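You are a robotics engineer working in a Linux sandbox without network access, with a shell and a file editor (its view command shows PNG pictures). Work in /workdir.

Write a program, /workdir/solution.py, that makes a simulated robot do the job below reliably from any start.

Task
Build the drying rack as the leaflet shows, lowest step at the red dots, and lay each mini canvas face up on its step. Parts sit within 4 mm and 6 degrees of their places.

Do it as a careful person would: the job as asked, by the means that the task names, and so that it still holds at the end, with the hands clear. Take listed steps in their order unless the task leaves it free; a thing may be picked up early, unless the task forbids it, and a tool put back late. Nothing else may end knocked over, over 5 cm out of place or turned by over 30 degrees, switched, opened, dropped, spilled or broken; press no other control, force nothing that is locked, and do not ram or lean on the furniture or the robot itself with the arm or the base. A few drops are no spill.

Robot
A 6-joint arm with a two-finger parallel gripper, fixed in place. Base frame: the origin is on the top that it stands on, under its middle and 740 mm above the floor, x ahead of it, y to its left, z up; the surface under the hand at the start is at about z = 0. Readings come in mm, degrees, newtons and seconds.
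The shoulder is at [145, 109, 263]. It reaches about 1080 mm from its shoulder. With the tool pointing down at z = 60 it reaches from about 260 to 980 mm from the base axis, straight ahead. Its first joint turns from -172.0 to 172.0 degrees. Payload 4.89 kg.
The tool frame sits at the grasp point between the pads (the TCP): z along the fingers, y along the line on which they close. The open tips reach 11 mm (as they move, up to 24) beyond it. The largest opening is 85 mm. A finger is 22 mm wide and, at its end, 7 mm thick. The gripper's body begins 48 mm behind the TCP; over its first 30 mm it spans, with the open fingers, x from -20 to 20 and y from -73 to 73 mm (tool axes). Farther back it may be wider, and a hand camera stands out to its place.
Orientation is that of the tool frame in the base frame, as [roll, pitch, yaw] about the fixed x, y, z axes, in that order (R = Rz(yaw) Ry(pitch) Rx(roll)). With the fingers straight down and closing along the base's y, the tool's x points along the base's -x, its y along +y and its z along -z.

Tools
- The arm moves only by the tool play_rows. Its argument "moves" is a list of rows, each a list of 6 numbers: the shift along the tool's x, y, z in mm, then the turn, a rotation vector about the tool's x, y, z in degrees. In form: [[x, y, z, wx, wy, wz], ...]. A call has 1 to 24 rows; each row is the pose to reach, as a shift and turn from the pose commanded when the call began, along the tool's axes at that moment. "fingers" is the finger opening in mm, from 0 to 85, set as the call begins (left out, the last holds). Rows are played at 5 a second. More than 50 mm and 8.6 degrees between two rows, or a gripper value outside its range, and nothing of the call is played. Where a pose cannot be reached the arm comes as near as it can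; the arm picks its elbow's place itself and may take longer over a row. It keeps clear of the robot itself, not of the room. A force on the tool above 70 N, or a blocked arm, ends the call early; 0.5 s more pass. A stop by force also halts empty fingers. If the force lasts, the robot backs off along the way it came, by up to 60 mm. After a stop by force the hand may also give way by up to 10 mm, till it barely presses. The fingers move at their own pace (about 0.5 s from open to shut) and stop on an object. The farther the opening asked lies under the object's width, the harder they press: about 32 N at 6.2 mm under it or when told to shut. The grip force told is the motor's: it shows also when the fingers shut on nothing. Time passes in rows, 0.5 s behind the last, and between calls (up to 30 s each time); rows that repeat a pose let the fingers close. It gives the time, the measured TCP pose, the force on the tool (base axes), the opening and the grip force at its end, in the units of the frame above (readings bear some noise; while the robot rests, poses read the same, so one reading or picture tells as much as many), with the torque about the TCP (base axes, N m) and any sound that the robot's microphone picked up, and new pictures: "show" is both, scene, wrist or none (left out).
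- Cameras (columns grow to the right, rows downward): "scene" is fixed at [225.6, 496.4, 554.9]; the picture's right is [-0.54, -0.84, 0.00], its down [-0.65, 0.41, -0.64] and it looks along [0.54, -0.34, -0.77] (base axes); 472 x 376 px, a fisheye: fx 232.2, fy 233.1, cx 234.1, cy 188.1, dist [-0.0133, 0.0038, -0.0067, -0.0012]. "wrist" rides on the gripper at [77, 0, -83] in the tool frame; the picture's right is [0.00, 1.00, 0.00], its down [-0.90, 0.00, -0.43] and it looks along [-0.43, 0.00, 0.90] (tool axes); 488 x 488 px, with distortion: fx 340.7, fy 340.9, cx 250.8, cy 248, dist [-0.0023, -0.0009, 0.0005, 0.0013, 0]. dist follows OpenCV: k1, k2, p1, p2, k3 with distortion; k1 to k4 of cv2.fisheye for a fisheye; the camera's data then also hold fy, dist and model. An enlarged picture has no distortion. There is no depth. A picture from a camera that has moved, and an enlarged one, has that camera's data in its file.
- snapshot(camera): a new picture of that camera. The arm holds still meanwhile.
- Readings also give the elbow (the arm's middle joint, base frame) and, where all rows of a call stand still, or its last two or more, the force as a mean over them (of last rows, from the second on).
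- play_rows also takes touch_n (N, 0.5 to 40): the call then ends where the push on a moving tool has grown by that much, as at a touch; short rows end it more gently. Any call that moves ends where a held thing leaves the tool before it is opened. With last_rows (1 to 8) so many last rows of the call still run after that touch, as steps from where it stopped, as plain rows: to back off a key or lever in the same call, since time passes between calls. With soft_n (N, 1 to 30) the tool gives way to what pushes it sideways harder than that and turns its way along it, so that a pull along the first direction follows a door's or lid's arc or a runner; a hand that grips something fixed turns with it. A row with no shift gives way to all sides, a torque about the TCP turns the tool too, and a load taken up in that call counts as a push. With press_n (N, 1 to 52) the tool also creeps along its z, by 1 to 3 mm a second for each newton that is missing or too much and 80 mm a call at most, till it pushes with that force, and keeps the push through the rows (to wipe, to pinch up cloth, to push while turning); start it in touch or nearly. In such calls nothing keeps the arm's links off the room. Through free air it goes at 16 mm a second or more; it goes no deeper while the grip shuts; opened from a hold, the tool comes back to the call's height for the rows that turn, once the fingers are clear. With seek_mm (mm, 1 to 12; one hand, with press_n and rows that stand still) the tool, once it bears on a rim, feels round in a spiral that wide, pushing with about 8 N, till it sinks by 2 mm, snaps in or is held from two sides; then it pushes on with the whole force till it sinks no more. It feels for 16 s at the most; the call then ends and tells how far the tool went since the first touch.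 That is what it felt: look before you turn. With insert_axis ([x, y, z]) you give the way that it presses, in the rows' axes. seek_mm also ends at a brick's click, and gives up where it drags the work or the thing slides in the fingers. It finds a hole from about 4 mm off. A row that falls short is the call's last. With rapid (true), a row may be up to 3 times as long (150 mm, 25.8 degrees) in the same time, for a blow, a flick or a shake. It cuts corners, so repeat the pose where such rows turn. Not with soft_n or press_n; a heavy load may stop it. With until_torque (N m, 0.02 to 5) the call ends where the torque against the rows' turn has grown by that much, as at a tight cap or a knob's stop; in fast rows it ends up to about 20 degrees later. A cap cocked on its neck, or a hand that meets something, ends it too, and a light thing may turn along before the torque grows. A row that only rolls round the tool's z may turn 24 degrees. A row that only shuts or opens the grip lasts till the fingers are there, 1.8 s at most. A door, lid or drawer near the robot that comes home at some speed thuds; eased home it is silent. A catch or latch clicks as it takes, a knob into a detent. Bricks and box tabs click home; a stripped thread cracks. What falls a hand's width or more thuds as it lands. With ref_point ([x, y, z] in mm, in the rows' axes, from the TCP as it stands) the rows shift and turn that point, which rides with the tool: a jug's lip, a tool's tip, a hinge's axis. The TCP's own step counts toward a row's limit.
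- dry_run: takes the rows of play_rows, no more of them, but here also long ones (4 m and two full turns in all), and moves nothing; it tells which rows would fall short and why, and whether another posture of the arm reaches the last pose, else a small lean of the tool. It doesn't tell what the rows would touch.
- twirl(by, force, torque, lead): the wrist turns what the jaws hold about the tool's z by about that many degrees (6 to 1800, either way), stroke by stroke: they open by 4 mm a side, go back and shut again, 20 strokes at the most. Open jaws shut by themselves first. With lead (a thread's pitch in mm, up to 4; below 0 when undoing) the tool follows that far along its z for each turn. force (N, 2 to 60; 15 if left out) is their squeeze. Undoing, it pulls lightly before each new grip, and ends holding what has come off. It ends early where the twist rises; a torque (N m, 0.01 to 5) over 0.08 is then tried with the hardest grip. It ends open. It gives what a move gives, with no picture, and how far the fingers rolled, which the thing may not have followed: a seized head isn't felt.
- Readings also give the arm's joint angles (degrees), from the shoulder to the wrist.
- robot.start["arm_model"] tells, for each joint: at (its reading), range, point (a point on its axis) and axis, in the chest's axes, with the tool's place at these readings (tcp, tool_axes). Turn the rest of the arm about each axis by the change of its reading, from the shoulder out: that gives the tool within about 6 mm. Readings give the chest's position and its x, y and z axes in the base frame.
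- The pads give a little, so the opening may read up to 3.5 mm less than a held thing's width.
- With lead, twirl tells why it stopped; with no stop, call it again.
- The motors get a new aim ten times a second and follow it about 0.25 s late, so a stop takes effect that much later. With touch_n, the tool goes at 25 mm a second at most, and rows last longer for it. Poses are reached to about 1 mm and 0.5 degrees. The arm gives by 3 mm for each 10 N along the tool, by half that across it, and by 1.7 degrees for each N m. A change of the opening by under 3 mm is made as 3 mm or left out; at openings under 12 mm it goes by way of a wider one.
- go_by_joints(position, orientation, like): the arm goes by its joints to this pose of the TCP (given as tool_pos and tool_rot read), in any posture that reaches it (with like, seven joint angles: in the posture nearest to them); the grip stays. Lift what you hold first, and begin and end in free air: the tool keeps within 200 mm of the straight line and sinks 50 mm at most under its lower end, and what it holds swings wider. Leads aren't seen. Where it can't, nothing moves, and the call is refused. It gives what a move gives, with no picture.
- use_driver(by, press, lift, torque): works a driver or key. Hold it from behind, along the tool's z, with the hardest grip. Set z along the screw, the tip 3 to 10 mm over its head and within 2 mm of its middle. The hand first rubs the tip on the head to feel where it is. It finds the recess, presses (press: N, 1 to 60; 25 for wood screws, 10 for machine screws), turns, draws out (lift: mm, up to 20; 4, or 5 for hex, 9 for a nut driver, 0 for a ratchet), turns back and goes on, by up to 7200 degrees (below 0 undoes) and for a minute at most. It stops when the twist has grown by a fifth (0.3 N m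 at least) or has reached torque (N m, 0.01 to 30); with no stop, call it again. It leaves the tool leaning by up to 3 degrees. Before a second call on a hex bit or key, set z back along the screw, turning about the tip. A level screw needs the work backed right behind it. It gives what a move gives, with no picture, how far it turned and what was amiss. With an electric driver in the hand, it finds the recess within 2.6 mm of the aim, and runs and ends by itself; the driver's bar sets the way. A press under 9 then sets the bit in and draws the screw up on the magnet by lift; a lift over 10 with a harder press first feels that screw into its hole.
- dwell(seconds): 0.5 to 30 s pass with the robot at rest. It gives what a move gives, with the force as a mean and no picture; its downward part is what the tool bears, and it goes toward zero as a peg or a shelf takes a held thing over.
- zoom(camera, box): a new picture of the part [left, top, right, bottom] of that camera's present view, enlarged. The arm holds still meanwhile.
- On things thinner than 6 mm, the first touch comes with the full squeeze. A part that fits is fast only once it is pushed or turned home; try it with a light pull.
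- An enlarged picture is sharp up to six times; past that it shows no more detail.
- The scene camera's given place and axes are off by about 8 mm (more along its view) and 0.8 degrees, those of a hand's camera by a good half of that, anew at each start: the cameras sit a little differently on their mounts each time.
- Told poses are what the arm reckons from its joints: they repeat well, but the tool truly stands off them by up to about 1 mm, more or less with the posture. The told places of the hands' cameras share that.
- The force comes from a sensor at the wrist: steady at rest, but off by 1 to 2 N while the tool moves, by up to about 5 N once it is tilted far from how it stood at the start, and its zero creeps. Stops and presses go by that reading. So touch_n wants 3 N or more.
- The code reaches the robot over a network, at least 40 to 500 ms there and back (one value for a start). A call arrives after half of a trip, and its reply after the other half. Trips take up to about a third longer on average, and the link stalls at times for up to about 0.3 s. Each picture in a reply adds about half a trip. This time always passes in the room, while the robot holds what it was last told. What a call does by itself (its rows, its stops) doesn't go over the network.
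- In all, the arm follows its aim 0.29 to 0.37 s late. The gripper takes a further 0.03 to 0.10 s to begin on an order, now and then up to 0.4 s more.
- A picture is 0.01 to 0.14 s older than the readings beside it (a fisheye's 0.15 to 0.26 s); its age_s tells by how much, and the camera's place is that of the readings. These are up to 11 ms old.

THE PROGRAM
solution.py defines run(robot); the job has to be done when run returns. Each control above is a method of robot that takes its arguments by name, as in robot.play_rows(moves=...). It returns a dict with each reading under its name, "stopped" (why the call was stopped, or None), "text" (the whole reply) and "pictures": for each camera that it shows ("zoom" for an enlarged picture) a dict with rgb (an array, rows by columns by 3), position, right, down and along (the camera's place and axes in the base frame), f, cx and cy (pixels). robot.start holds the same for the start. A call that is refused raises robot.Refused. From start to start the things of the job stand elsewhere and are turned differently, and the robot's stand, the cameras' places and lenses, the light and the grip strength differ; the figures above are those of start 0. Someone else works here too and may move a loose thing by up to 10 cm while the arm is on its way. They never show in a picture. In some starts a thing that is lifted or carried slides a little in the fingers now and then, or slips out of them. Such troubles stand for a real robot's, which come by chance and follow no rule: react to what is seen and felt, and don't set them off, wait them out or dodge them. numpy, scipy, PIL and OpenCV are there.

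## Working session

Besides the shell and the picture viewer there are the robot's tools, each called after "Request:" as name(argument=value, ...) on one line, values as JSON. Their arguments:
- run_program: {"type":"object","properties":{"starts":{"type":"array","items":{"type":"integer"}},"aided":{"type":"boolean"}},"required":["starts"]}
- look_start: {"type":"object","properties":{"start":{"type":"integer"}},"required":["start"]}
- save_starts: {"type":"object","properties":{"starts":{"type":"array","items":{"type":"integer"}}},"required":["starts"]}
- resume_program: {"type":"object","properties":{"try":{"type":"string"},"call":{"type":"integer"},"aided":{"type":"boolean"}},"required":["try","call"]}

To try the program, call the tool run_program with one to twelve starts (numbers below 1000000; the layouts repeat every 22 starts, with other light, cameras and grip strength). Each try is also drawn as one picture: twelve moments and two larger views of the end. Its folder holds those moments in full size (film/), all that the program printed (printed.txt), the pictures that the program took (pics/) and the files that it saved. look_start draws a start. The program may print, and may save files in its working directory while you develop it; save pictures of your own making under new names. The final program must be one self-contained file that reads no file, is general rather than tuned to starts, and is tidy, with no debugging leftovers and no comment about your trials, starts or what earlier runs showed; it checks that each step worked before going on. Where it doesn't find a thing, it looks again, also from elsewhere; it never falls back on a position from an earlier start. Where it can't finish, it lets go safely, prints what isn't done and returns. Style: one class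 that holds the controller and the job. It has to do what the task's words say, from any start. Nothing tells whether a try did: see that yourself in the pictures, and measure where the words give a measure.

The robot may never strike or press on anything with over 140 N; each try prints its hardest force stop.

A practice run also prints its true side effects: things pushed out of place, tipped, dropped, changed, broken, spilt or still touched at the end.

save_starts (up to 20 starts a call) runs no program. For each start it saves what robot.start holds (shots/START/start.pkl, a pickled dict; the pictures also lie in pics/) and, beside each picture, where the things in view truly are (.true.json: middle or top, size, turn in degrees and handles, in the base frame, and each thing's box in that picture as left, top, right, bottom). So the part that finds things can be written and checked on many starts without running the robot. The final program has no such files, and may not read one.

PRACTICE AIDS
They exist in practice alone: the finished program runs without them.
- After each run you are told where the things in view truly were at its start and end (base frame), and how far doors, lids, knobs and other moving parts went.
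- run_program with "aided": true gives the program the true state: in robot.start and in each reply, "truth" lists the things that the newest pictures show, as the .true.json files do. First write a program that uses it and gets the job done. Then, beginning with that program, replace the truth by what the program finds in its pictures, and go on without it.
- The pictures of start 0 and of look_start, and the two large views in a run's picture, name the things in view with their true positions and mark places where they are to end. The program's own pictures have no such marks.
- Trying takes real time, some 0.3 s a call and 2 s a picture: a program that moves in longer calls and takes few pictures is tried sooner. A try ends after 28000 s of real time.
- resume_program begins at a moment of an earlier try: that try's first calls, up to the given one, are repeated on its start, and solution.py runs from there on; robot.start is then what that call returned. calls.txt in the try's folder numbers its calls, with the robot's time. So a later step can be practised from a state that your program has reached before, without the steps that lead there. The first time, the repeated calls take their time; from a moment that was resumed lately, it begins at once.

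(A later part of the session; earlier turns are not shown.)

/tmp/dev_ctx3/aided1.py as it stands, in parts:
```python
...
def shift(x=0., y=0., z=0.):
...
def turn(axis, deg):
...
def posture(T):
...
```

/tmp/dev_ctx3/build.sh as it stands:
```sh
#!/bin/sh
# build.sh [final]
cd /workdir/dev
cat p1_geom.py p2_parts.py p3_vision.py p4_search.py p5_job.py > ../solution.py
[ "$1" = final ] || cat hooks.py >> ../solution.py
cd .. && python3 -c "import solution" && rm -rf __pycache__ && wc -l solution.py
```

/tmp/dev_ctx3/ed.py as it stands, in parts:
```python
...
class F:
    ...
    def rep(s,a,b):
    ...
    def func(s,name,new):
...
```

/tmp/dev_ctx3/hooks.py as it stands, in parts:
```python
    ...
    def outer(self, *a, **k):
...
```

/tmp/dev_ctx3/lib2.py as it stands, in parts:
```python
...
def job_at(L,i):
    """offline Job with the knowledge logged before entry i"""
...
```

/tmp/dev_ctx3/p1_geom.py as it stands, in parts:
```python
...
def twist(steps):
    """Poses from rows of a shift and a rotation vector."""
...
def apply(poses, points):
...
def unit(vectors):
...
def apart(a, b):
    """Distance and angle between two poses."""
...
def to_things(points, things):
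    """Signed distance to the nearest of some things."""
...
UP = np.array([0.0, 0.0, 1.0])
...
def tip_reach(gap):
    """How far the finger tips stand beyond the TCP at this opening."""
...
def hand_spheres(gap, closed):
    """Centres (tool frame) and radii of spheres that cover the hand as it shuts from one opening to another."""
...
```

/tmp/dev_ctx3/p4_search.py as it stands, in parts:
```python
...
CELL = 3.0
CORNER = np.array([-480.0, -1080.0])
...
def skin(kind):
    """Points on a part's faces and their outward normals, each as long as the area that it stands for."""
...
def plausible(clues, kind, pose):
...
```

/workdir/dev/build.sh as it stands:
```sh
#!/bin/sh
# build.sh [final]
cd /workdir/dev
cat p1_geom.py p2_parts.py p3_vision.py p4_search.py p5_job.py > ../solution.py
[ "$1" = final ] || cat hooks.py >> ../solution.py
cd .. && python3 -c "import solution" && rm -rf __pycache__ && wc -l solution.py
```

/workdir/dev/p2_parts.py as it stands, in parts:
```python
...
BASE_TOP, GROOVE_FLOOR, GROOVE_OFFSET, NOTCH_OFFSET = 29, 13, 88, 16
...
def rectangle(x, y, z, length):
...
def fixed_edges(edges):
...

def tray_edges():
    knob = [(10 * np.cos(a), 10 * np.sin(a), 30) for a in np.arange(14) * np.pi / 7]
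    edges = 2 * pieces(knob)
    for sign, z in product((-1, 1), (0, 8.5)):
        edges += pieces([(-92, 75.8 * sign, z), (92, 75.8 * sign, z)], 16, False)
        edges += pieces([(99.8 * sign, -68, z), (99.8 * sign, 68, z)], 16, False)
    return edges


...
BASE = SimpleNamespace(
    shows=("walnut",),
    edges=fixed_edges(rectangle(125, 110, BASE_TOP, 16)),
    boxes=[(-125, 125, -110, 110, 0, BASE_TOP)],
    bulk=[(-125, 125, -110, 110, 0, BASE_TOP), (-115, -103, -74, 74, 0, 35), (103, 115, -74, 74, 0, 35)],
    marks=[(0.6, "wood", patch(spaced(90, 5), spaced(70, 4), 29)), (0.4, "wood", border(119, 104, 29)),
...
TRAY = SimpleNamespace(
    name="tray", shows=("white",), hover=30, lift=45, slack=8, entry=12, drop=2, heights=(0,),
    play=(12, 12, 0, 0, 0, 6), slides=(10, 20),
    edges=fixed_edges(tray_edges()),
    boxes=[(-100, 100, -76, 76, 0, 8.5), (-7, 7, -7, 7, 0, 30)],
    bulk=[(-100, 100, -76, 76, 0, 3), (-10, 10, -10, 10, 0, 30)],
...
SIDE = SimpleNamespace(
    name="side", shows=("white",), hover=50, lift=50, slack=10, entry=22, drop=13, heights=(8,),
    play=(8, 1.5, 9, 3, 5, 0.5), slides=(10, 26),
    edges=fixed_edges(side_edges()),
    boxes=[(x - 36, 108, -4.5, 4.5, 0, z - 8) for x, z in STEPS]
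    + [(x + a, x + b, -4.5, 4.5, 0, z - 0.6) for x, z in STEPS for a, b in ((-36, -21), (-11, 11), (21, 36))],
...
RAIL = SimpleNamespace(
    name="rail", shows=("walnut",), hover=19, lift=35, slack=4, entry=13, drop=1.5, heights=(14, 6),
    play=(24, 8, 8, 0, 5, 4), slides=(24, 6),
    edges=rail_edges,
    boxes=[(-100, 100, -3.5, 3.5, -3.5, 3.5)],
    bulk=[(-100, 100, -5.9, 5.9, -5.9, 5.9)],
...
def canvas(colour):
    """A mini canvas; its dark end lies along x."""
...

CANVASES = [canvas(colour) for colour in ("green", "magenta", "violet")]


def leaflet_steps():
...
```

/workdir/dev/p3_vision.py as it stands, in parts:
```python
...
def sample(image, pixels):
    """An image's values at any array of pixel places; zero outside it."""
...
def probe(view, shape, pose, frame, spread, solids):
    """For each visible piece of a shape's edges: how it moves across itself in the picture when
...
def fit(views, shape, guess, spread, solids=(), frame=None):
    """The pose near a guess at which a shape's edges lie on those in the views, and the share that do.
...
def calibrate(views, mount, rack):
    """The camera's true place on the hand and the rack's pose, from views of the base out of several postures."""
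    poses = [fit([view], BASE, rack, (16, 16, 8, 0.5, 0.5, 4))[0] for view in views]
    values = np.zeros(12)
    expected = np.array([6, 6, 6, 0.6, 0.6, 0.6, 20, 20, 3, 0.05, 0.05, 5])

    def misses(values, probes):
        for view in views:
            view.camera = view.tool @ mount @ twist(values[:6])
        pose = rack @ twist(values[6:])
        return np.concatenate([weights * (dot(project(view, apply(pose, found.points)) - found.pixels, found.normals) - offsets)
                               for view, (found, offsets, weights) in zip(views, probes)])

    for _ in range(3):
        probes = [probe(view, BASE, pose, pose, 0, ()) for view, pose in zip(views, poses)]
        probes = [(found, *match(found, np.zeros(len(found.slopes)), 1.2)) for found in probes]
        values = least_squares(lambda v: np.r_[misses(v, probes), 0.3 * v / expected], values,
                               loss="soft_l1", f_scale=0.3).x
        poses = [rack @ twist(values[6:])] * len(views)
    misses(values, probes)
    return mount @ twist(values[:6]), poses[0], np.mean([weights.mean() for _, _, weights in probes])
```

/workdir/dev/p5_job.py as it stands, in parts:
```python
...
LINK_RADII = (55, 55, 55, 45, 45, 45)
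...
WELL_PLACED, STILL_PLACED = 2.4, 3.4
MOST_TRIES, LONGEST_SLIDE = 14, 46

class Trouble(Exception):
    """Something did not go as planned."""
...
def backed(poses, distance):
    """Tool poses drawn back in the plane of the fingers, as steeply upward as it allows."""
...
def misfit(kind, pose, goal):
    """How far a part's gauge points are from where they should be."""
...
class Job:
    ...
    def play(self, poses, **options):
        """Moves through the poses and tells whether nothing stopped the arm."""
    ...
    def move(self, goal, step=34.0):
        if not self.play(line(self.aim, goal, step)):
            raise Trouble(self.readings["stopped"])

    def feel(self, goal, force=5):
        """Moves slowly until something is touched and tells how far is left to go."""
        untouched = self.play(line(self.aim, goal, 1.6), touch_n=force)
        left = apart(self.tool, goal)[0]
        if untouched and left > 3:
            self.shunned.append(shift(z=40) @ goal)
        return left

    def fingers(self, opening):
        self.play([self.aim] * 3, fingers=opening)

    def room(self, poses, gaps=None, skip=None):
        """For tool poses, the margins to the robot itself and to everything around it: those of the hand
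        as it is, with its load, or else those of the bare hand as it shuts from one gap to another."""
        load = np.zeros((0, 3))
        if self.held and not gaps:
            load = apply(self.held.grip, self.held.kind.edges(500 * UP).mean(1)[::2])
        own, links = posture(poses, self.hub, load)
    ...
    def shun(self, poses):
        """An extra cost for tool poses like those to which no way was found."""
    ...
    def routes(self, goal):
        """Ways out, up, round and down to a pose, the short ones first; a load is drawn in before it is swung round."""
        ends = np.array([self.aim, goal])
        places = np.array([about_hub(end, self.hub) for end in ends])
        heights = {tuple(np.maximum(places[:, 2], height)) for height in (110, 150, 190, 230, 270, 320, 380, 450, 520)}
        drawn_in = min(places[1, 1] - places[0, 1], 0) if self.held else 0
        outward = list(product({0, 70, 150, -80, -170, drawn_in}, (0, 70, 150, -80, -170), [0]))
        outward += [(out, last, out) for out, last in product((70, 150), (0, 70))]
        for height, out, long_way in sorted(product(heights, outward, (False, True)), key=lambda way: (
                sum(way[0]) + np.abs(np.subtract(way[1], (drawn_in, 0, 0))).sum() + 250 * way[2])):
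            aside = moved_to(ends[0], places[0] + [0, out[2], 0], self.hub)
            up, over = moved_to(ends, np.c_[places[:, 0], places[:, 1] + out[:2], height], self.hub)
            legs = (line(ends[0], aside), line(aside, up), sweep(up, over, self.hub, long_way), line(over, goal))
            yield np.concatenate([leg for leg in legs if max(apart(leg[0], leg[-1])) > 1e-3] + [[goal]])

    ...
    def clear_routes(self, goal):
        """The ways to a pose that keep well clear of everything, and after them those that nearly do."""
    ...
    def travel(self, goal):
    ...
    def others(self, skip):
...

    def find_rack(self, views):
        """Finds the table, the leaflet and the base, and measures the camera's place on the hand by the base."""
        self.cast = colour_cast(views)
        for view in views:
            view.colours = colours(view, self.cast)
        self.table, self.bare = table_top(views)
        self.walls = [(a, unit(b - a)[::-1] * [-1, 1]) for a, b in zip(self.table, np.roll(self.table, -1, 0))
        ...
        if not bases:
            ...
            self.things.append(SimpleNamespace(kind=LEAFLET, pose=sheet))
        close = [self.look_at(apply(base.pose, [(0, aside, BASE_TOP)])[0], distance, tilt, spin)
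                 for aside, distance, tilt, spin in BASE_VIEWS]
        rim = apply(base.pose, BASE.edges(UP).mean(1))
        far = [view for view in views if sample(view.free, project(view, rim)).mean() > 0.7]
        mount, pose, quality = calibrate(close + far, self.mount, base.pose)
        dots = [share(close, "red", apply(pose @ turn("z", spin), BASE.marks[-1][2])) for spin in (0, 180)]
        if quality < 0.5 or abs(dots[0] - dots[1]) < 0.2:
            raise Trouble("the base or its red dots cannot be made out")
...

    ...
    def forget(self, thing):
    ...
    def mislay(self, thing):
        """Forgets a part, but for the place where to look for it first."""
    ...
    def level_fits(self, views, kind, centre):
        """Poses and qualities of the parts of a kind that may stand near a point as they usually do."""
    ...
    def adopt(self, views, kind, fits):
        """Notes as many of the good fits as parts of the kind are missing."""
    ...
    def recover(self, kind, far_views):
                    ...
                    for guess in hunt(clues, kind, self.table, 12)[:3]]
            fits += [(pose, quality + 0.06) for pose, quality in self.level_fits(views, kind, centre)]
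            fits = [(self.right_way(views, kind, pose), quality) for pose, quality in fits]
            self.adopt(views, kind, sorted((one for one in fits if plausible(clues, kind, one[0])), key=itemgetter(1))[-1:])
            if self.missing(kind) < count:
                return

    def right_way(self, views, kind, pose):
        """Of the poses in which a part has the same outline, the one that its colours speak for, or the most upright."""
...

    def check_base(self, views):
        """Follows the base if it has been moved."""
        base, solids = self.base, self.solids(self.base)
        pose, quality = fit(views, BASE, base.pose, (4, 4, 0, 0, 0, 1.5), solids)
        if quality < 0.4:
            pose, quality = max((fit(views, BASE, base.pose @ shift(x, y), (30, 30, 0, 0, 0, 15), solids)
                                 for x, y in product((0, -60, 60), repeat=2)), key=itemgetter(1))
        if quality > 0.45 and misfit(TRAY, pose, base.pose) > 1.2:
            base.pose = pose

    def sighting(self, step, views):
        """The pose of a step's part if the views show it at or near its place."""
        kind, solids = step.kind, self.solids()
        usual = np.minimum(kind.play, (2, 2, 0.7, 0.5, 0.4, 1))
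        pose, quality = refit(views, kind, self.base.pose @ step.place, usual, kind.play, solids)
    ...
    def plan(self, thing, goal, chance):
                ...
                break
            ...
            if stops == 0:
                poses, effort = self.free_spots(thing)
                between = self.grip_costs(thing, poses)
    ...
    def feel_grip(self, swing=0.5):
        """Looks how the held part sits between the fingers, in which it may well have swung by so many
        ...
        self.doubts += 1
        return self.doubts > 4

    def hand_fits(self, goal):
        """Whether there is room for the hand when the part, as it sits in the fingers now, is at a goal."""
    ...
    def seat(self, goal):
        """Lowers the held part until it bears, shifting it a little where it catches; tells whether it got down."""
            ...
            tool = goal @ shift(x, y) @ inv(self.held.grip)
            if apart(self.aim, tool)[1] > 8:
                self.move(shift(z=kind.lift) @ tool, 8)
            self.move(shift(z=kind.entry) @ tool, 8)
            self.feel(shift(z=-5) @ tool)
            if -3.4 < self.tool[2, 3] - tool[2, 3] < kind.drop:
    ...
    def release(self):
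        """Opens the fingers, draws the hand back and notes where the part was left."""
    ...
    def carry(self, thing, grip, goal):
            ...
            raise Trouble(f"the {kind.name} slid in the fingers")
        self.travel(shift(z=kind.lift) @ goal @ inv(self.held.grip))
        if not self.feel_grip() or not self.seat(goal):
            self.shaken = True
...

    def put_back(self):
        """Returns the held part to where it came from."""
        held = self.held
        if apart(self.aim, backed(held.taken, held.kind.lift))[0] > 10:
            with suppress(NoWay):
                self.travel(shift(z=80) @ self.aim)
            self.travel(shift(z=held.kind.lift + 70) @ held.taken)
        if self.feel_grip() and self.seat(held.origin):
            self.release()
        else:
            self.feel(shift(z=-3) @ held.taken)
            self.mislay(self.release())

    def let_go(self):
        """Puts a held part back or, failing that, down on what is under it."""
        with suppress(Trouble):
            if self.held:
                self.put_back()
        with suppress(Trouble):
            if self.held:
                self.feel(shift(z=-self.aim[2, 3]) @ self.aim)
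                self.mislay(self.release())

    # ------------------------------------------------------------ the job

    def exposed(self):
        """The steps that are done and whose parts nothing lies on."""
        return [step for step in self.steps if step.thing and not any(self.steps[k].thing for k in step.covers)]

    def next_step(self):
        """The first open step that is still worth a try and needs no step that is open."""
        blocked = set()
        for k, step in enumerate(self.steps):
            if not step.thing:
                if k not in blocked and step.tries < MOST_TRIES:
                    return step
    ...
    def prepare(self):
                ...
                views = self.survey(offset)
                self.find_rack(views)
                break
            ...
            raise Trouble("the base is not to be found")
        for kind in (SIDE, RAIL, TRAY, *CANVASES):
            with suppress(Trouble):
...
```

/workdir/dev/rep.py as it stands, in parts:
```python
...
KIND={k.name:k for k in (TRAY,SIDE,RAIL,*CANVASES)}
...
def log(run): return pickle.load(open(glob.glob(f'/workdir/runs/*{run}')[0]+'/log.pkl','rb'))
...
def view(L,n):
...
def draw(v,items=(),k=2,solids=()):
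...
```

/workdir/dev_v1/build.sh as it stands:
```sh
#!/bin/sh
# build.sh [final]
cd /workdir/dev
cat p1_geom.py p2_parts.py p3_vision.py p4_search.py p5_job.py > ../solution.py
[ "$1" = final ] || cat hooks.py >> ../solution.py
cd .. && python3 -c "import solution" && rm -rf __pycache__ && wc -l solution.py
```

```bash
cd /workdir; rm -rf /tmp/dev_ctx4; cp -r dev /tmp/dev_ctx4
cat > /tmp/e.py <<'E'
exec(open('/workdir/dev/ed.py').read())
with F('p2_parts') as f:
    f.rep('''def tray_edges():''','''def base_edges():
    """The base's outline with the mouths of its grooves and the tops of its rims."""
    edges = [rectangle(125, 110, BASE_TOP, 16)]
    for sign in (-1, 1):
        edges += [np.add(rectangle(110.4, 7, BASE_TOP, 20), (0, sign * GROOVE_OFFSET, 0)),
                  np.add(rectangle(6, 74, 35, 20), (sign * 109, 0, 0))]
    return np.concatenate(edges)


def tray_edges():''')
    f.rep('''    edges=fixed_edges(rectangle(125, 110, BASE_TOP, 16)),
    boxes=[(-125, 125, -110, 110, 0, BASE_TOP)],
''','''    edges=fixed_edges(base_edges()),
    boxes=[(-125, 125, -110, 110, 0, BASE_TOP)],
''')
    f.rep('''
MAST = ''','''BASE_OUTLINE = SimpleNamespace(edges=fixed_edges(rectangle(125, 110, BASE_TOP, 16)), boxes=BASE.boxes)

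MAST = ''')
    f.rep('''CANVASES = [canvas(colour) for colour in ("green", "magenta", "violet")]
''','''CANVASES = [canvas(colour) for colour in ("green", "magenta", "violet")]
PARTS = (SIDE, RAIL, TRAY, *CANVASES)
''')
with F('p3_vision') as f:
    f.rep('''    """The camera's true place on the hand and the rack's pose, from views of the base out of several postures."""''',
          '''    """The camera's true place on the hand and the rack's pose, from views of the base out of several postures,
    and how well each view agrees."""''')
    f.rep("probe(view, BASE, pose, pose, 0, ())","probe(view, BASE_OUTLINE, pose, pose, 0, ())")
    f.rep("np.mean([weights.mean() for _, _, weights in probes])","np.array([weights.mean() for _, _, weights in probes])")
with F('p5_job') as f:
    f.rep('''    def find_rack(self, views):''','''    def find_rack(self, views, offset):''')
    f.rep('''(0, aside, BASE_TOP)])[0], distance, tilt, spin)''','''(0, aside + 3 * offset, BASE_TOP)])[0], distance, tilt, spin + 4 * offset)''')
    f.rep("rim = apply(base.pose, BASE.edges(UP).mean(1))","rim = apply(base.pose, BASE_OUTLINE.edges(UP).mean(1))")
    f.rep("mount, pose, quality = calibrate(","mount, pose, agreement = calibrate(")
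    f.rep("if quality < 0.5 or abs(dots","if agreement.min() < max(0.8 * agreement.mean(), 0.4) or abs(pose[2, 3]) > 3 or abs(dots")
    f.rep("self.find_rack(views)","self.find_rack(views, offset)")
    f.rep("for kind in (SIDE, RAIL, TRAY, *CANVASES):","for kind in PARTS:")
    f.rep('''            fits += [(pose, quality + 0.06) for pose, quality in self.level_fits(views, kind, centre)]
            fits = [(self.right_way(views, kind, pose), quality) for pose, quality in fits]
            self.adopt(views, kind, sorted((one for one in fits if plausible(clues, kind, one[0])), key=itemgetter(1))[-1:])
''','''            level = [(pose, quality + 0.06) for pose, quality in self.level_fits(views, kind, centre)]
            fits = [(self.right_way(views, kind, pose), quality) for pose, quality in fits + level]
            fits = [one for one in fits if plausible(clues, kind, one[0])] or [one for one in level if one[1] > 0.56]
            self.adopt(views, kind, sorted(fits, key=itemgetter(1))[-1:])
''')
    f.func('check_base','''
    def check_base(self, views):
        """Follows the base, with the parts on it, if it has been moved."""
        base, solids = self.base, self.solids(self.base)
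        pose, quality = fit(views, BASE_OUTLINE, base.pose, (4, 4, 0, 0, 0, 1.5), solids)
        if quality < 0.4:
            pose, _ = max((fit(views, BASE, base.pose @ shift(x, y), (30, 30, 0, 0, 0, 15), solids)
                           for x, y in product((0, -60, 60), repeat=2)), key=itemgetter(1))
            pose, quality = fit(views, BASE_OUTLINE, pose, (4, 4, 0, 0, 0, 1.5), solids)
        if quality > 0.45 and misfit(TRAY, pose, base.pose) > 1.2:
            motion = pose @ inv(base.pose)
            for thing in [base] + [step.thing for step in self.steps if step.thing]:
                thing.pose = motion @ thing.pose
''')
    f.func('room','''
    def load(self):
        """Points of the held part in the tool's frame, and those that its far end would pass if it swung down."""
        pads, down = tip_reach(self.gap) * UP, -self.aim[2, :3]
        points = apply(self.held.grip, self.held.kind.edges(500 * UP).mean(1)[::2])
        middle = apply(self.held.grip, skin(self.held.kind)[0]).mean(0) - pads
        swing = np.degrees(np.arctan2(np.cross(middle, down)[1], middle[::2] @ down[::2]))
        swing = np.clip(swing, -90, 90) * (abs(np.cross(middle, down)[1]) > 4)
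        far = points[np.argsort(norm(points - pads, axis=1))[-6:]] - pads
        return points, pads + np.vstack([apply(turn("y", part * swing / 3), far) for part in (1, 2, 3)])

    def room(self, poses, gaps=None, skip=None):
        """For tool poses, the margins to the robot itself and to everything around it: those of the hand
        as it is, with its load, or else those of the bare hand as it shuts from one gap to another."""
        load, swung = self.load() if self.held and not gaps else np.zeros((2, 0, 3))
        own, links = posture(poses, self.hub, load)
        centres, radii = hand_spheres(*(gaps or (self.gap, self.gap)))
        points = np.concatenate([apply(poses, np.vstack([centres, load, swung])), links], -2)
        free = points[..., 2]
        for corner, inward in self.walls:
            free = np.minimum(free, (points[..., :2] - corner) @ inward)
        free = np.minimum(free, to_things(points, self.others(skip)))
        return np.array([own, (free - np.r_[radii, np.zeros(len(load) + len(swung)), LINK_RADII]).min(-1)])
''')
    f.rep('''        """Ways out, up, round and down to a pose, the short ones first; a load is drawn in before it is swung round."""
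''','''        """Ways out, up, round and down to a pose, the short ones first. A load is drawn in before it is swung
        round, and while a part is missing all ways pass over the height that it may have."""
''')
    f.rep('''        heights = {tuple(np.maximum(places[:, 2], height)) for height in (110, 150, 190, 230, 270, 320, 380, 450, 520)}
''','''        least = 0
        if sum(map(self.missing, PARTS)) > bool(self.held):
            least = TALLEST_PART - (self.load()[0] @ self.aim[2, :3]).min() if self.held else TALLEST_PART + 25
        heights = {tuple(np.maximum(places[:, 2], max(height, least))) for height in ROUTE_HEIGHTS}
''')
    f.rep('''MOST_TRIES, LONGEST_SLIDE = 14, 46''','''ROUTE_HEIGHTS = (110, 150, 190, 230, 270, 320, 380, 450, 520)
MOST_TRIES, LONGEST_SLIDE, TALLEST_PART = 14, 46, 160''')
    f.rep('''            raise Trouble(self.readings["stopped"])

    # ------------------------------------------------------------ looking''','''            raise Trouble(self.readings["stopped"])

    def raised(self, tool):
        """A tool pose raised until the load is clear even if it swings down, or as far as there is room for that."""
        heights = np.arange(0, 200, 10)
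        column = twist(np.outer(heights, np.eye(6)[2])) @ tool
        own, free = self.room(column)
        margins = np.array([own, self.room(column, self.held.gaps)[1]])
        within = np.minimum.accumulate((margins >= np.minimum(margins[:, :1] - 2, 10)).all(0))
        return column[np.argmax(np.where(within, np.minimum(free, 20) - heights / 20, -np.inf))]

    def haul(self, tool):
        """Takes the load straight up, and on to above a tool pose."""
        start = self.raised(self.aim)
        if apart(start, self.aim)[0] > 1:
            self.move(start, 20)
        self.travel(self.raised(shift(z=self.held.kind.lift) @ tool))

    # ------------------------------------------------------------ looking''')
    f.func('free_spots','''
    def free_places(self, thing):
        """Three places on the bare table, within easy reach and not far from a part, and their costs."""
        places = np.array([shift(*self.hub[:2]) @ turn("z", azimuth) @ shift(radius)
                           for azimuth, radius in product(range(-90, 91, 4), range(340, 701, 20))])
        points = places[:, :3, 3]
        free = np.minimum(self.bare_round(points), to_things(points, self.others(thing)))
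        costs = norm(points - thing.pose[:3, 3], axis=1) / 30 + np.maximum(150 - free, 0)
        for _ in range(3):
            best = costs.argmin()
            yield places[best], costs[best]
            costs[norm(points - points[best], axis=1) < 90] = np.inf

    def bare_round(self, points):
        """How far the table is bare around points."""
        return sample(self.bare, (points[..., 1::-1] - CORNER[::-1]) / CELL)

    def free_spots(self, thing):
        """Poses on the bare table in which a part can be set down, and their costs."""
        poses, efforts = [], []
        for (place, cost), spin, (k, rest) in product(self.free_places(thing), range(0, 360, 30), enumerate(thing.kind.rests)):
            poses.append(place @ turn("z", spin) @ rest)
            margin = self.bare_round(apply(poses[-1], thing.kind.edges(500 * UP).mean(1))).min()
            efforts.append(cost + 10 * max(25 - margin, 0) + 60 * (k > 0))
        return poses, np.array(efforts)
''')
    f.rep("return self.doubts > 4","return self.doubts > 6")
    f.rep('''            if apart(self.aim, tool)[1] > 8:
                self.move(shift(z=kind.lift) @ tool, 8)
            self.move(shift(z=kind.entry) @ tool, 8)
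''','''            if apart(self.aim, tool)[1] > 4:
                self.move(shift(z=max(self.aim[2, 3] - tool[2, 3], kind.lift)) @ tool, 8)
            self.move(shift(z=kind.entry) @ tool, 12)
''')
    f.rep('''        self.travel(shift(z=kind.lift) @ goal @ inv(self.held.grip))
''','''        self.haul(goal @ inv(self.held.grip))
''')
    f.func('put_back','''
    def put_back(self):
        """Returns the held part to where it came from, if it sits well enough in the fingers for that."""
        held = self.held
        if self.feel_grip() and self.hand_fits(held.origin):
            if apart(self.aim, backed(held.taken, held.kind.lift))[0] > 10:
                self.haul(held.origin @ inv(held.grip))
            if self.feel_grip() and self.seat(held.origin):
                self.release()

    def lay_down(self):
        """Lays the held part on the bare table, or a side where it stood; an end that hangs down is drawn out flat."""
        held, tool = self.held, self.held.taken
        points = apply(held.origin, skin(held.kind)[0])
        if held.kind is not SIDE:
            level = shift(*-points.mean(0)[:2], -points[:, 2].min()) @ held.taken
            tools = np.array([place @ turn("z", spin) @ level for (place, _), spin in product(
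                self.free_places(SimpleNamespace(pose=self.aim)), range(0, 360, 30))])
            room = np.minimum(self.room(np.array([shift(z=z) @ tools for z in (20, 180)]), held.gaps), 40).sum((0, 1))
            tool = tools[np.argmax(room - self.shun(shift(z=120) @ tools) - np.arange(len(tools)) // 12 * 10)]
        offsets = (apply(tool @ inv(held.taken), points) - tool[:3, 3]) * [1, 1, 0]
        heavy = unit(offsets.mean(0))
        reach = (offsets @ heavy).max()
        self.haul(tool)
        self.move(shift(z=self.aim[2, 3] - tool[2, 3]) @ tool, 8)
        angles = np.linspace(np.arcsin(min(self.feel(tool, 4) / reach, 1)), 0, 24)
        self.play([shift(*reach * (np.sin(angle) * UP - 1.1 * (np.cos(angle) - np.cos(angles[0])) * heavy)) @ tool
                   for angle in angles], touch_n=15)
        self.mislay(self.release())

    def set_down(self):
        """Lowers the held part onto whatever is under it."""
        self.feel(shift(z=-self.aim[2, 3]) @ self.aim)
        self.mislay(self.release())
''')
    f.func('let_go','''
    def let_go(self):
        """Frees the hand in the most careful way that works."""
        for way in (self.put_back, self.lay_down, self.lay_down, self.set_down):
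            with suppress(Trouble):
                if self.held:
                    way()
''')
E
python3 /tmp/e.py && dev/build.sh && cat > dev/t_haul.py <<'E'
exec(open('/workdir/dev/lib2.py').read())
import time
for run in sys.argv[1:]:
    L=log(run); out=[]
    for i,e in enumerate(L):
        if e['f']=='plan' and e['x']['r']: P=e
        if e['f']=='pick' and not e['err']:
            k=next((n for n in range(i,len(L)) if L[n]['f']=='feel_grip'),None)
            if k is None or not isinstance(L[k]['x'],dict): continue
            j=job_at(L,k); kind=KIND[P['x']['kind']]
            c=[t for t in j.things if t.kind is kind]
            if c: j.forget(min(c,key=lambda t:apart(t.pose,P['x']['pose'])[0]))
            j.held=SimpleNamespace(kind=kind,grip=L[k]['x']['grip'],gaps=P['x']['r'][3])
            t0=time.process_time(); a=j.aim; j.aim=j.raised(a); g0=shift(z=kind.lift)@P['x']['r'][1]@inv(j.held.grip); g=j.raised(g0)
            p=next(j.clear_routes(g),None)
            out.append('%s +%.0f/+%.0f %s %.0fs'%(kind.name[:3],j.aim[2,3]-a[2,3],g[2,3]-g0[2,3],'NOWAY' if p is None else 'z%.0f n%d'%(p[:,2,3].max(),len(p)),time.process_time()-t0))
    print(run,' | '.join(out),flush=True)
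E
export OMP_NUM_THREADS=1; (python3 dev/t_haul.py 036_start44 036_start45 036_start46 036_start47 033_start39 > /tmp/o1 &  python3 dev/t_haul.py 036_start48 036_start50 036_start52 036_start53 036_start55 > /tmp/o2; wait); cat /tmp/o1 /tmp/o2
```

```text
1735 solution.py
036_start44 tra +0/+0 z110 n17 0s | sid +0/+0 z190 n20 0s | sid +0/+0 z150 n14 0s | rai +90/+50 z320 n28 2s | rai +90/+110 z320 n54 4s | rai +90/+80 z320 n50 4s | rai +90/+70 z320 n49 4s | rai +90/+50 z320 n49 4s | rai +90/+50 z320 n50 4s | gre +70/+70 z270 n27 0s | mag +0/+10 z520 n159 10s | vio +0/+0 z230 n29 0s
036_start45 tra +0/+0 z110 n18 0s | sid +0/+0 z190 n21 0s | sid +0/+0 z146 n11 0s | rai +90/+60 z320 n48 2s | rai +90/+110 z320 n45 1s | rai +90/+60 z320 n43 1s | rai +90/+70 z320 n43 1s | rai +90/+50 z320 n43 1s | rai +90/+50 z243 n43 0s | gre +80/+80 z450 n71 11s | mag +0/+10 z230 n29 1s | vio +0/+0 z230 n31 1s
036_start46 tra +0/+0 z110 n39 0s | sid +0/+0 z380 n65 11s | sid +0/+0 z243 n25 0s | sid +0/+10 z156 n17 0s | rai +90/+60 z320 n53 6s | rai +90/+110 z320 n52 6s | rai +90/+60 z320 n50 5s | rai +90/+70 z320 n49 5s | rai +90/+50 z270 n47 4s | rai +90/+50 z320 n49 4s | gre +0/+10 z230 n45 1s | mag +20/+10 z390 n79 9s | vio +0/+0 z230 n34 0s
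036_start47 tra +0/+0 z110 n20 0s | sid +0/+0 z190 n22 0s | sid +0/+0 z145 n11 0s | rai +90/+60 z320 n57 4s | rai +90/+110 z320 n55 4s | rai +90/+60 z323 n105 9s | rai +90/+70 z307 n99 9s | rai +90/+70 z320 n27 1s | rai +90/+50 z293 n101 10s | rai +90/+50 z293 n71 7s | gre +80/+80 z450 n71 10s | mag +70/+80 z380 n33 1s | vio +0/+0 z230 n32 0s
033_start39 tra +80/+0 z190 n24 0s | sid +0/+60 z205 n16 0s | sid +0/+0 z145 n11 0s | rai +90/+60 z270 n53 3s | rai +90/+110 z270 n51 2s | rai +90/+60 z320 n51 3s | rai +90/+70 z320 n52 3s | rai +90/+50 z320 n51 3s | rai +90/+50 z320 n52 3s | gre +80/+90 z520 n42 7s | mag +0/+10 z380 n49 6s | vio +40/+110 z313 n65 7s
036_start48 tra +0/+0 z110 n18 0s | sid +0/+0 z190 n23 0s | sid +0/+0 z150 n14 0s | rai +90/+40 z320 n56 5s | rai +90/+110 z320 n53 4s | rai +90/+80 z320 n52 4s | rai +90/+70 z320 n50 4s | rai +90/+50 z320 n50 4s | rai +90/+50 z270 n48 4s | gre +70/+70 z270 n31 0s | mag +0/+10 z270 n36 2s | vio +0/+0 z277 n79 9s
036_start50 tra +0/+0 z110 n41 0s | sid +0/+0 z190 n21 0s | sid +0/+0 z146 n8 0s | rai +90/+60 z380 n57 5s | rai +90/+110 z320 n50 3s | rai +90/+60 z320 n28 1s | rai +90/+70 z320 n49 4s | rai +90/+50 z320 n49 3s | rai +90/+50 z354 n93 9s | gre +80/+70 z380 n33 1s | mag +0/+10 z190 n38 0s | vio +0/+0 z230 n50 1s
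036_start52 tra +0/+0 z150 n44 1s | sid +0/+0 z201 n47 11s | sid +0/+10 z190 n17 0s | rai +90/+60 z320 n52 7s | rai +90/+110 z320 n51 6s | rai +90/+60 z320 n47 5s | rai +90/+70 z329 n93 8s | rai +90/+50 z320 n47 3s | rai +90/+50 z404 n93 9s | gre +0/+10 z230 n38 1s | mag +0/+10 z230 n69 1s | vio +0/+0 z230 n37 0s
036_start53 tra +0/+0 z110 n40 1s | sid +0/+0 z450 n81 10s | sid +0/+0 z190 n17 0s | rai +90/+60 z359 n97 9s | rai +90/+110 z320 n53 6s | rai +90/+60 z320 n44 3s | rai +90/+70 z320 n46 2s | rai +90/+50 z320 n44 1s | rai +90/+50 z270 n44 1s | gre +0/+10 z190 n27 0s | mag +0/+10 z230 n42 0s | vio +0/+0 z230 n71 2s
036_start55 tra +0/+0 z150 n45 1s | sid +0/+0 z320 n30 2s | sid +0/+0 z190 n19 0s | rai +90/+60 z343 n101 9s | rai +90/+110 z380 n54 5s | rai +90/+60 z320 n46 3s | rai +90/+70 z320 n47 2s | rai +90/+50 z320 n46 1s | rai +90/+50 z450 n53 4s | gre +0/+10 z230 n29 2s | mag +0/+10 z270 n31 1s | vio +0/+0 z230 n71 1s
```

```bash
cd /workdir; for r in 033 035 036; do python3 dev/slips.py $r | cut -c1-200; done; cat > /tmp/a.py <<'E'
exec(open('/workdir/dev/lib2.py').read())
from collections import Counter
C=Counter(); T=Counter()
for d in sorted(glob.glob('/workdir/runs/03[356]*')):
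    if d.endswith('49') or d.endswith('51'): continue
    L=log(d.split('/')[-1]); k=None
    for e in L:
        if e['f']=='pick' and not e['err']: k=e['x']['kind'].split()[-1]; C[k]+=1
        if e['f']=='release' or e.get('err') and 'slipped' in e['err']: 
            if e['f']=='play': T[k]+=e['x']['n']/2
            k=None
        if k and e['f']=='play' and 'touch_n' not in e['x']['opt']: T[k]+=e['x']['n']
print(C,{k:round(T[k]/C[k]) for k in C})
E
python3 /tmp/a.py
```

```text
033_start32 794 violet canvas from [ 430.9 -301.9    8.5] grip [ 0.   0.  13.9] lean 0 at [ 375.5 -257.6  153.8] to [364.  176.  200.2] [([403.0, -281.0, 9.0], 66.0, 0)]
033_start33 380 rail from [ 77.9 455.6  14. ] grip [-12.    0.   19.5] lean 0 at [ 69.8 463.8 158.2] to [310.9 105.  161.8] [([251.0, 63.0, 77.0], 135.0, 23), ([274.0, 86.0, 77.0], 135.0, 18)]
036_start47 436 rail from [239.6 287.1  14. ] grip [-12.    0.   19.5] lean 0 at [368.6 114.6 231.1] to [ 326.  -145.3  161.9] [([181.0, 329.0, 14.0], -126.0, 0), ([211.0, 308.0, 14.0], -126.0, 0)]
036_start54 211 side from [218.1 270.4   8. ] grip [10.  0. 82.] lean 0 at [224.6 277.7 189.6] to [382.4  70.9 145.3] [([184.0, 298.0, 72.0], -38.0, 0), ([208.0, 258.0, 72.0], -38.0, 0)]
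036_start55 686 magenta canvas from [722.6 -44.3   8.5] grip [ 0.   0.  13.9] lean 0 at [722.8 -43.5  55.9] to [722.6 -43.9  57.4] [([723.0, -42.0, 9.0], -37.0, 0)]
Counter({'rail': 183, 'canvas': 95, 'side': 63, 'tray': 30}) {'tray': 49, 'side': 40, 'rail': 64, 'canvas': 58}
```

```bash
cd /workdir; python3 dev/mk.py 036_start51 506 "
def SCRIPT(j):
    rail = j.loose(RAIL)[0]; j.forget(rail)
    g = min(RAIL.grips, key=lambda g: apart(rail.pose @ g.take, shift(161.5, 318.1, 33.3) @ turn('z', 66 + 180) @ DOWN)[0] + g.cost)
    j.held = SimpleNamespace(kind=RAIL, grip=inv(g.hold), gaps=g.gaps, taken=rail.pose @ g.take, origin=rail.pose)
    print(j.feel_grip(), j.load()[1][::6]); j.shaken = True; j.let_go(); j.prepare = j.make_room = lambda: None; j.run()
"
```

```text
1735 solution.py
resume at call 296 do rail
```

Request:
resume_program(try="036_start51", call=313, aided=true)

```text
start 51: the program ran to its end; ended at 1543 s after 470 calls; force stops 0; side effects: none; picture: runs/037_start51/film.png
truly, at the start (base frame, mm): drip tray middle [267.0, -355.0, 15.0], turned -93.0 degrees; stepped side middle [344.0, 86.0, 72.0], turned -83.0 degrees; stepped side middle [350.0, 41.0, 72.0], turned -83.0 degrees; wooden rail middle [157.0, 307.0, 14.0], turned -114.0 degrees; wooden rail middle [190.0, 293.0, 14.0], turned -114.0 degrees; wooden rail middle [223.0, 278.0, 14.0], turned -114.0 degrees; wooden rail middle [256.0, 263.0, 14.0], turned -114.0 degrees; wooden rail middle [289.0, 249.0, 14.0], turned -114.0 degrees; wooden rail middle [322.0, 234.0, 14.0], turned -114.0 degrees; green mini canvas middle [314.0, -539.0, 9.0], turned -98.0 degrees; magenta mini canvas middle [420.0, -619.0, 9.0], turned 93.0 degrees; violet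 mini canvas middle [149.0, -541.0, 9.0], turned 101.0 degrees; leaflet middle [568.0, -259.0, 133.0], turned -90.0 degrees; oak base middle [310.0, -133.0, 18.0], turned -90.0 degrees
truly, at the end (base frame, mm): drip tray middle [309.0, -133.0, 44.0], turned -90.0 degrees; stepped side middle [310.0, -45.0, 77.0], turned -90.0 degrees; stepped side middle [310.0, -221.0, 77.0], turned -90.0 degrees; wooden rail middle [579.0, 198.0, 6.0], turned 126.0 degrees; wooden rail middle [366.0, -134.0, 137.0], turned 90.0 degrees; wooden rail middle [326.0, -134.0, 107.0], turned 90.0 degrees; wooden rail middle [294.0, -133.0, 107.0], turned 90.0 degrees; wooden rail middle [254.0, -134.0, 77.0], turned 90.0 degrees; wooden rail middle [222.0, -134.0, 77.0], turned 90.0 degrees; green mini canvas middle [238.0, -134.0, 91.0], turned -90.0 degrees; magenta mini canvas middle [311.0, -134.0, 121.0], turned -90.0 degrees; violet mini canvas middle [149.0, -541.0, 9.0], turned 101.0 degrees; leaflet middle [568.0, -259.0, 133.0], turned -90.0 degrees; oak base middle [310.0, -133.0, 18.0], turned -90.0 degrees; side stand middle [347.0, 64.0, 13.0], turned -83.0 degrees
False [[-94.5065643    4.87474047  73.30903951]
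 [-57.19017102   4.87474047 113.95605723]
 [ -4.54971759   4.87474047 130.49921052]]
Taking up the rail again: no rail is to be seen
Not in place: rail, violet canvas
```

```bash
cd /workdir; python3 dev/rep.py 037_start51 0 130 | cut -c1-220;  cat > /tmp/a.py <<'E'
exec(open('/workdir/dev/lib2.py').read())
L=log('037_start51')
for i in range(0,60):
    e=L[i]
    if e['f'] in('play',):
        print(i,e['f'],'t%.1f'%e['t'],e['tool'][:3,3],'z',e['tool'][:3,2],'gap',e['gap'],e['force'],(e['stopped'] or '')[:30],e['x'].get('n') if isinstance(e['x'],dict) else '')
print([e['x']['n'] for e in L[:130] if e['f']=='look'])
ims=[cv2.resize(draw(view(L,n),[],1),(400,400)) for n in range(1,9)]
cv2.imwrite('/tmp/a.png',np.vstack([np.hstack(ims[:4]),np.hstack(ims[4:])])[...,::-1])
E
python3 /tmp/a.py
```

```text
0 FIND_RACK t0 call 0 cpu0 
2  fit rail [0] q0.25 moved [-0.3  0.5  0.3  0.   0.   0.5] [-13.2 0.7 25.7 p0.2 y0.6]
3  fit rail [0] q0.28 moved [13.9 -0.  -0.6  0.   1.4 -0.1] [1.1 0.2 24.7 p1.6 y0.0]
4  fit rail [0] q0.25 moved [  2.4   0.3 -14.1   0.    0.9   0. ] [-6.9 0.4 38.3 p-78.9 y-0.4]
5  fit rail [0] q0.33 moved [-8.  -0.6 12.9  0.1  6.1  0.1] [-32.8 -0.5 36.1 p-53.7 y0.1]
6  fit rail [0] q0.35 moved [ 0.4 -0.3  0.3  0.   2.1  0.1] [-14.5 -0.2 33.9 p-37.7 y0.1]
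7  fit rail [0] q0.32 moved [-6.7 -0.3  2.2 -0.  -5.3 -0.1] [-20.1 -0.2 29.4 p-25.1 y-0.0]
8  fit rail [0] q0.24 moved [-1.7 -0.2 -1.9 -0.1  5.7  0.2] [-16.4 -0.0 20.2 p25.9 y0.4]
9  fit rail [0] q0.22 moved [ 4.4 -0.2 -0.5  0.1 -4.8 -0.1] [-13.7 -0.0 14.8 p35.4 y0.0]
10  fit rail [0] q0.38 moved [ 5.1 -0.3  7.2  0.1  4.8 -0.1] [-11.4 -0.1 14.9 p65.0 y0.1]
11  fit rail [0] q0.37 moved [ 3.5 -0.5 25.3 -0.  -8.2  0. ] [1.2 -0.3 15.7 p72.0 y0.5]
14  fit rail [1] q0.25 moved [ 0.5  0.   0.1  0.  -0.   0.1] [-12.4 0.2 25.4 p0.2 y0.2]
15  fit rail [1] q0.29 moved [14.   0.  -0.7  0.   1.7 -0. ] [1.1 0.2 24.7 p1.9 y0.1]
16  fit rail [1] q0.22 moved [-2.5 -1.1 13.4  0.1  5.7  0.1] [-34.9 -1.0 38.4 p-74.1 y0.2]
17  fit rail [1] q0.31 moved [-9.4 -0.6 15.6  0.1  3.9  0.1] [-35.7 -0.5 36.2 p-55.9 y0.2]
18  fit rail [1] q0.32 moved [ 0.6 -0.3  0.7  0.   2.   0. ] [-14.7 -0.2 34.3 p-37.8 y0.0]
19  fit rail [1] q0.34 moved [-11.1  -0.2   5.4  -0.  -12.   -0.1] [-25.3 -0.1 30.9 p-31.8 y-0.0]
20  fit rail [1] q0.24 moved [ 4.4 -0.6  4.7 -0.1 -7.2  0.4] [-8.4 -0.4 24.3 p13.0 y0.5]
21  fit rail [1] q0.23 moved [-7.3  0.3 -3.6  0.1 -4.1 -0.2] [-24.6 0.5 19.9 p36.1 y-0.1]
22  fit rail [1] q0.43 moved [ 8.6 -0.5  5.6  0.   3.7 -0. ] [-11.1 -0.3 11.1 p63.9 y0.3]
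23  fit rail [1] q0.43 moved [ 3.8 -0.4 22.7  0.  -9.6 -0. ] [-1.3 -0.2 15.0 p70.6 y0.2]
29  play {'touch_n': 4} left [  0.1   0.4 114. ] gap 11.6 [-0.2, -0.1, 1.6] stopped in row 18: the force on the tool 
30  play {'touch_n': 15} left [ 0.  -0.4  1.3] gap 11.2 [0.1, 0.2, 1.9]  
31  play {'fingers': 25} left [ 0.   0.  -0.1] gap 25.2 [-0.2, 0.4, 0.6]  
42  hunt [2, 3] [array([677.9, 178.9,  69.3])]
59  hunt [4, 5, 6, 7] [array([702.4, 182.8,   8.3]), array([698.7, 189.9,  15.7]), array([699.7, 201.8,  13.6]), array([697.2, 193. ,  19.6])]
60  fit rail [4, 5, 6, 7] q0.26 moved [ 0.9  1.1 -4.7 -0.  -0.   1.2] [83.0 93.7 -2.4 p-0.0 y-36.0]
61  fit rail [4, 5, 6, 7] q0.28 moved [-0.9  0.8 -3.8  0.  -0.   1.2] [87.7 89.7 -1.5 p-0.0 y-36.0]
69  fit rail [4, 5, 6, 7] q0.24 moved [-1.1 -0.1 -1.3  0.   0.   0.5] [-81.0 -89.1 8.4 p0.0 y-36.1]
70  fit rail [4, 5, 6, 7] q0.24 moved [ 2.1 -0.1 -1.4 -0.  -0.   0.5] [-72.0 -95.8 8.3 p-0.0 y-36.1]
78  fit rail [4, 5, 6, 7] q0.27 moved [-0.   2.9 -7.9 -0.   0.  -1.9] [66.2 104.5 -0.3 p0.0 y-36.2]
79  fit rail [4, 5, 6, 7] q0.24 moved [ 1.6 -0.5 -0.5  0.   0.  -1.8] [72.2 96.3 7.1 p0.0 y-36.0]
87  search walnut 4 [0.55, 0.43, 0.37]
88  search walnut 4 [0.59, 0.27, 0.22]
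89  fit rail [4, 5, 6, 7] q0.39 moved [-2.  -1.8  0.   0.  -0.   0.3] [-0.2 0.6 0.0 p-0.0 y0.3]
90  fit rail [4, 5, 6, 7] q0.28 moved [ 1.7 -1.4 -0.   0.  -0.   0.3] [1.7 -1.4 8.0 p-0.0 y0.3]
91 RECOVER cpu19  [] truth [([579.0, 198.0, 6.0], 126.0, 0), ([366.0, -134.0, 137.0], 90.0, 0)]
112  short would fall short: row 10, 11, 12, 13, 14 (row 10: the arm would meet the robot's body; short by 5.0 mm and 6.0 degrees; no clear posture reaches the last pose from here; it does with the tool turned by [9.0, 1
128 TRAVEL t746 call 359 cpu0 NoWay('there is no clear way')
26 play t668.0 [535.8 259.5 161.8] z [ 0.  0. -1.] gap 11.6 [0.1, 0.7, 1.1]  83
28 play t669.4 [534.7 260.6 161.8] z [-0.  0. -1.] gap 11.6 [0.1, 0.5, 0.7]  3
29 play t673.7 [534.8 260.7 139.4] z [-0.  0. -1.] gap 11.6 [-0.2, -0.1, 1.6] stopped in row 18: the force o 88
30 play t682.1 [607.3 160.3  26.7] z [ 0. -0. -1.] gap 11.2 [0.1, 0.2, 1.9]  24
31 play t683.7 [607.3 160.3  26.6] z [ 0. -0. -1.] gap 25.2 [-0.2, 0.4, 0.6]  3
32 play t685.9 [608.  160.4  70.3] z [ 0. -0. -1.] gap 25.2 [0.1, 0.2, 0.0]  7
35 play t694.0 [574.1 229.  387.8] z [-0.  -0.2 -1. ] gap 25.2 [-0.6, 0.1, 0.0]  31
39 play t696.1 [574.1 228.8 388.9] z [-0.  -0.2 -1. ] gap 25.2 [-0.2, -0.1, -0.3]  4
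44 play t700.3 [621.1 254.1 307.3] z [ 0.2 -0.3 -0.9] gap 25.2 [-0.9, -0.1, 0.1]  7
48 play t703.4 [562.6 146.7 296.4] z [ 0.4  0.1 -0.9] gap 25.2 [-0.3, 1.2, 1.8]  9
52 play t705.9 [615.6 116.6 308.9] z [ 0.2  0.2 -1. ] gap 25.2 [-0.3, 1.3, 1.9]  6
56 play t709.1 [622.4 254.9 306.9] z [ 0.2 -0.3 -0.9] gap 25.2 [-0.9, -0.1, 0.2]  10
[0, 1, 2, 3, 4, 5, 6, 7, 8, 9, 10, 11, 12]
```

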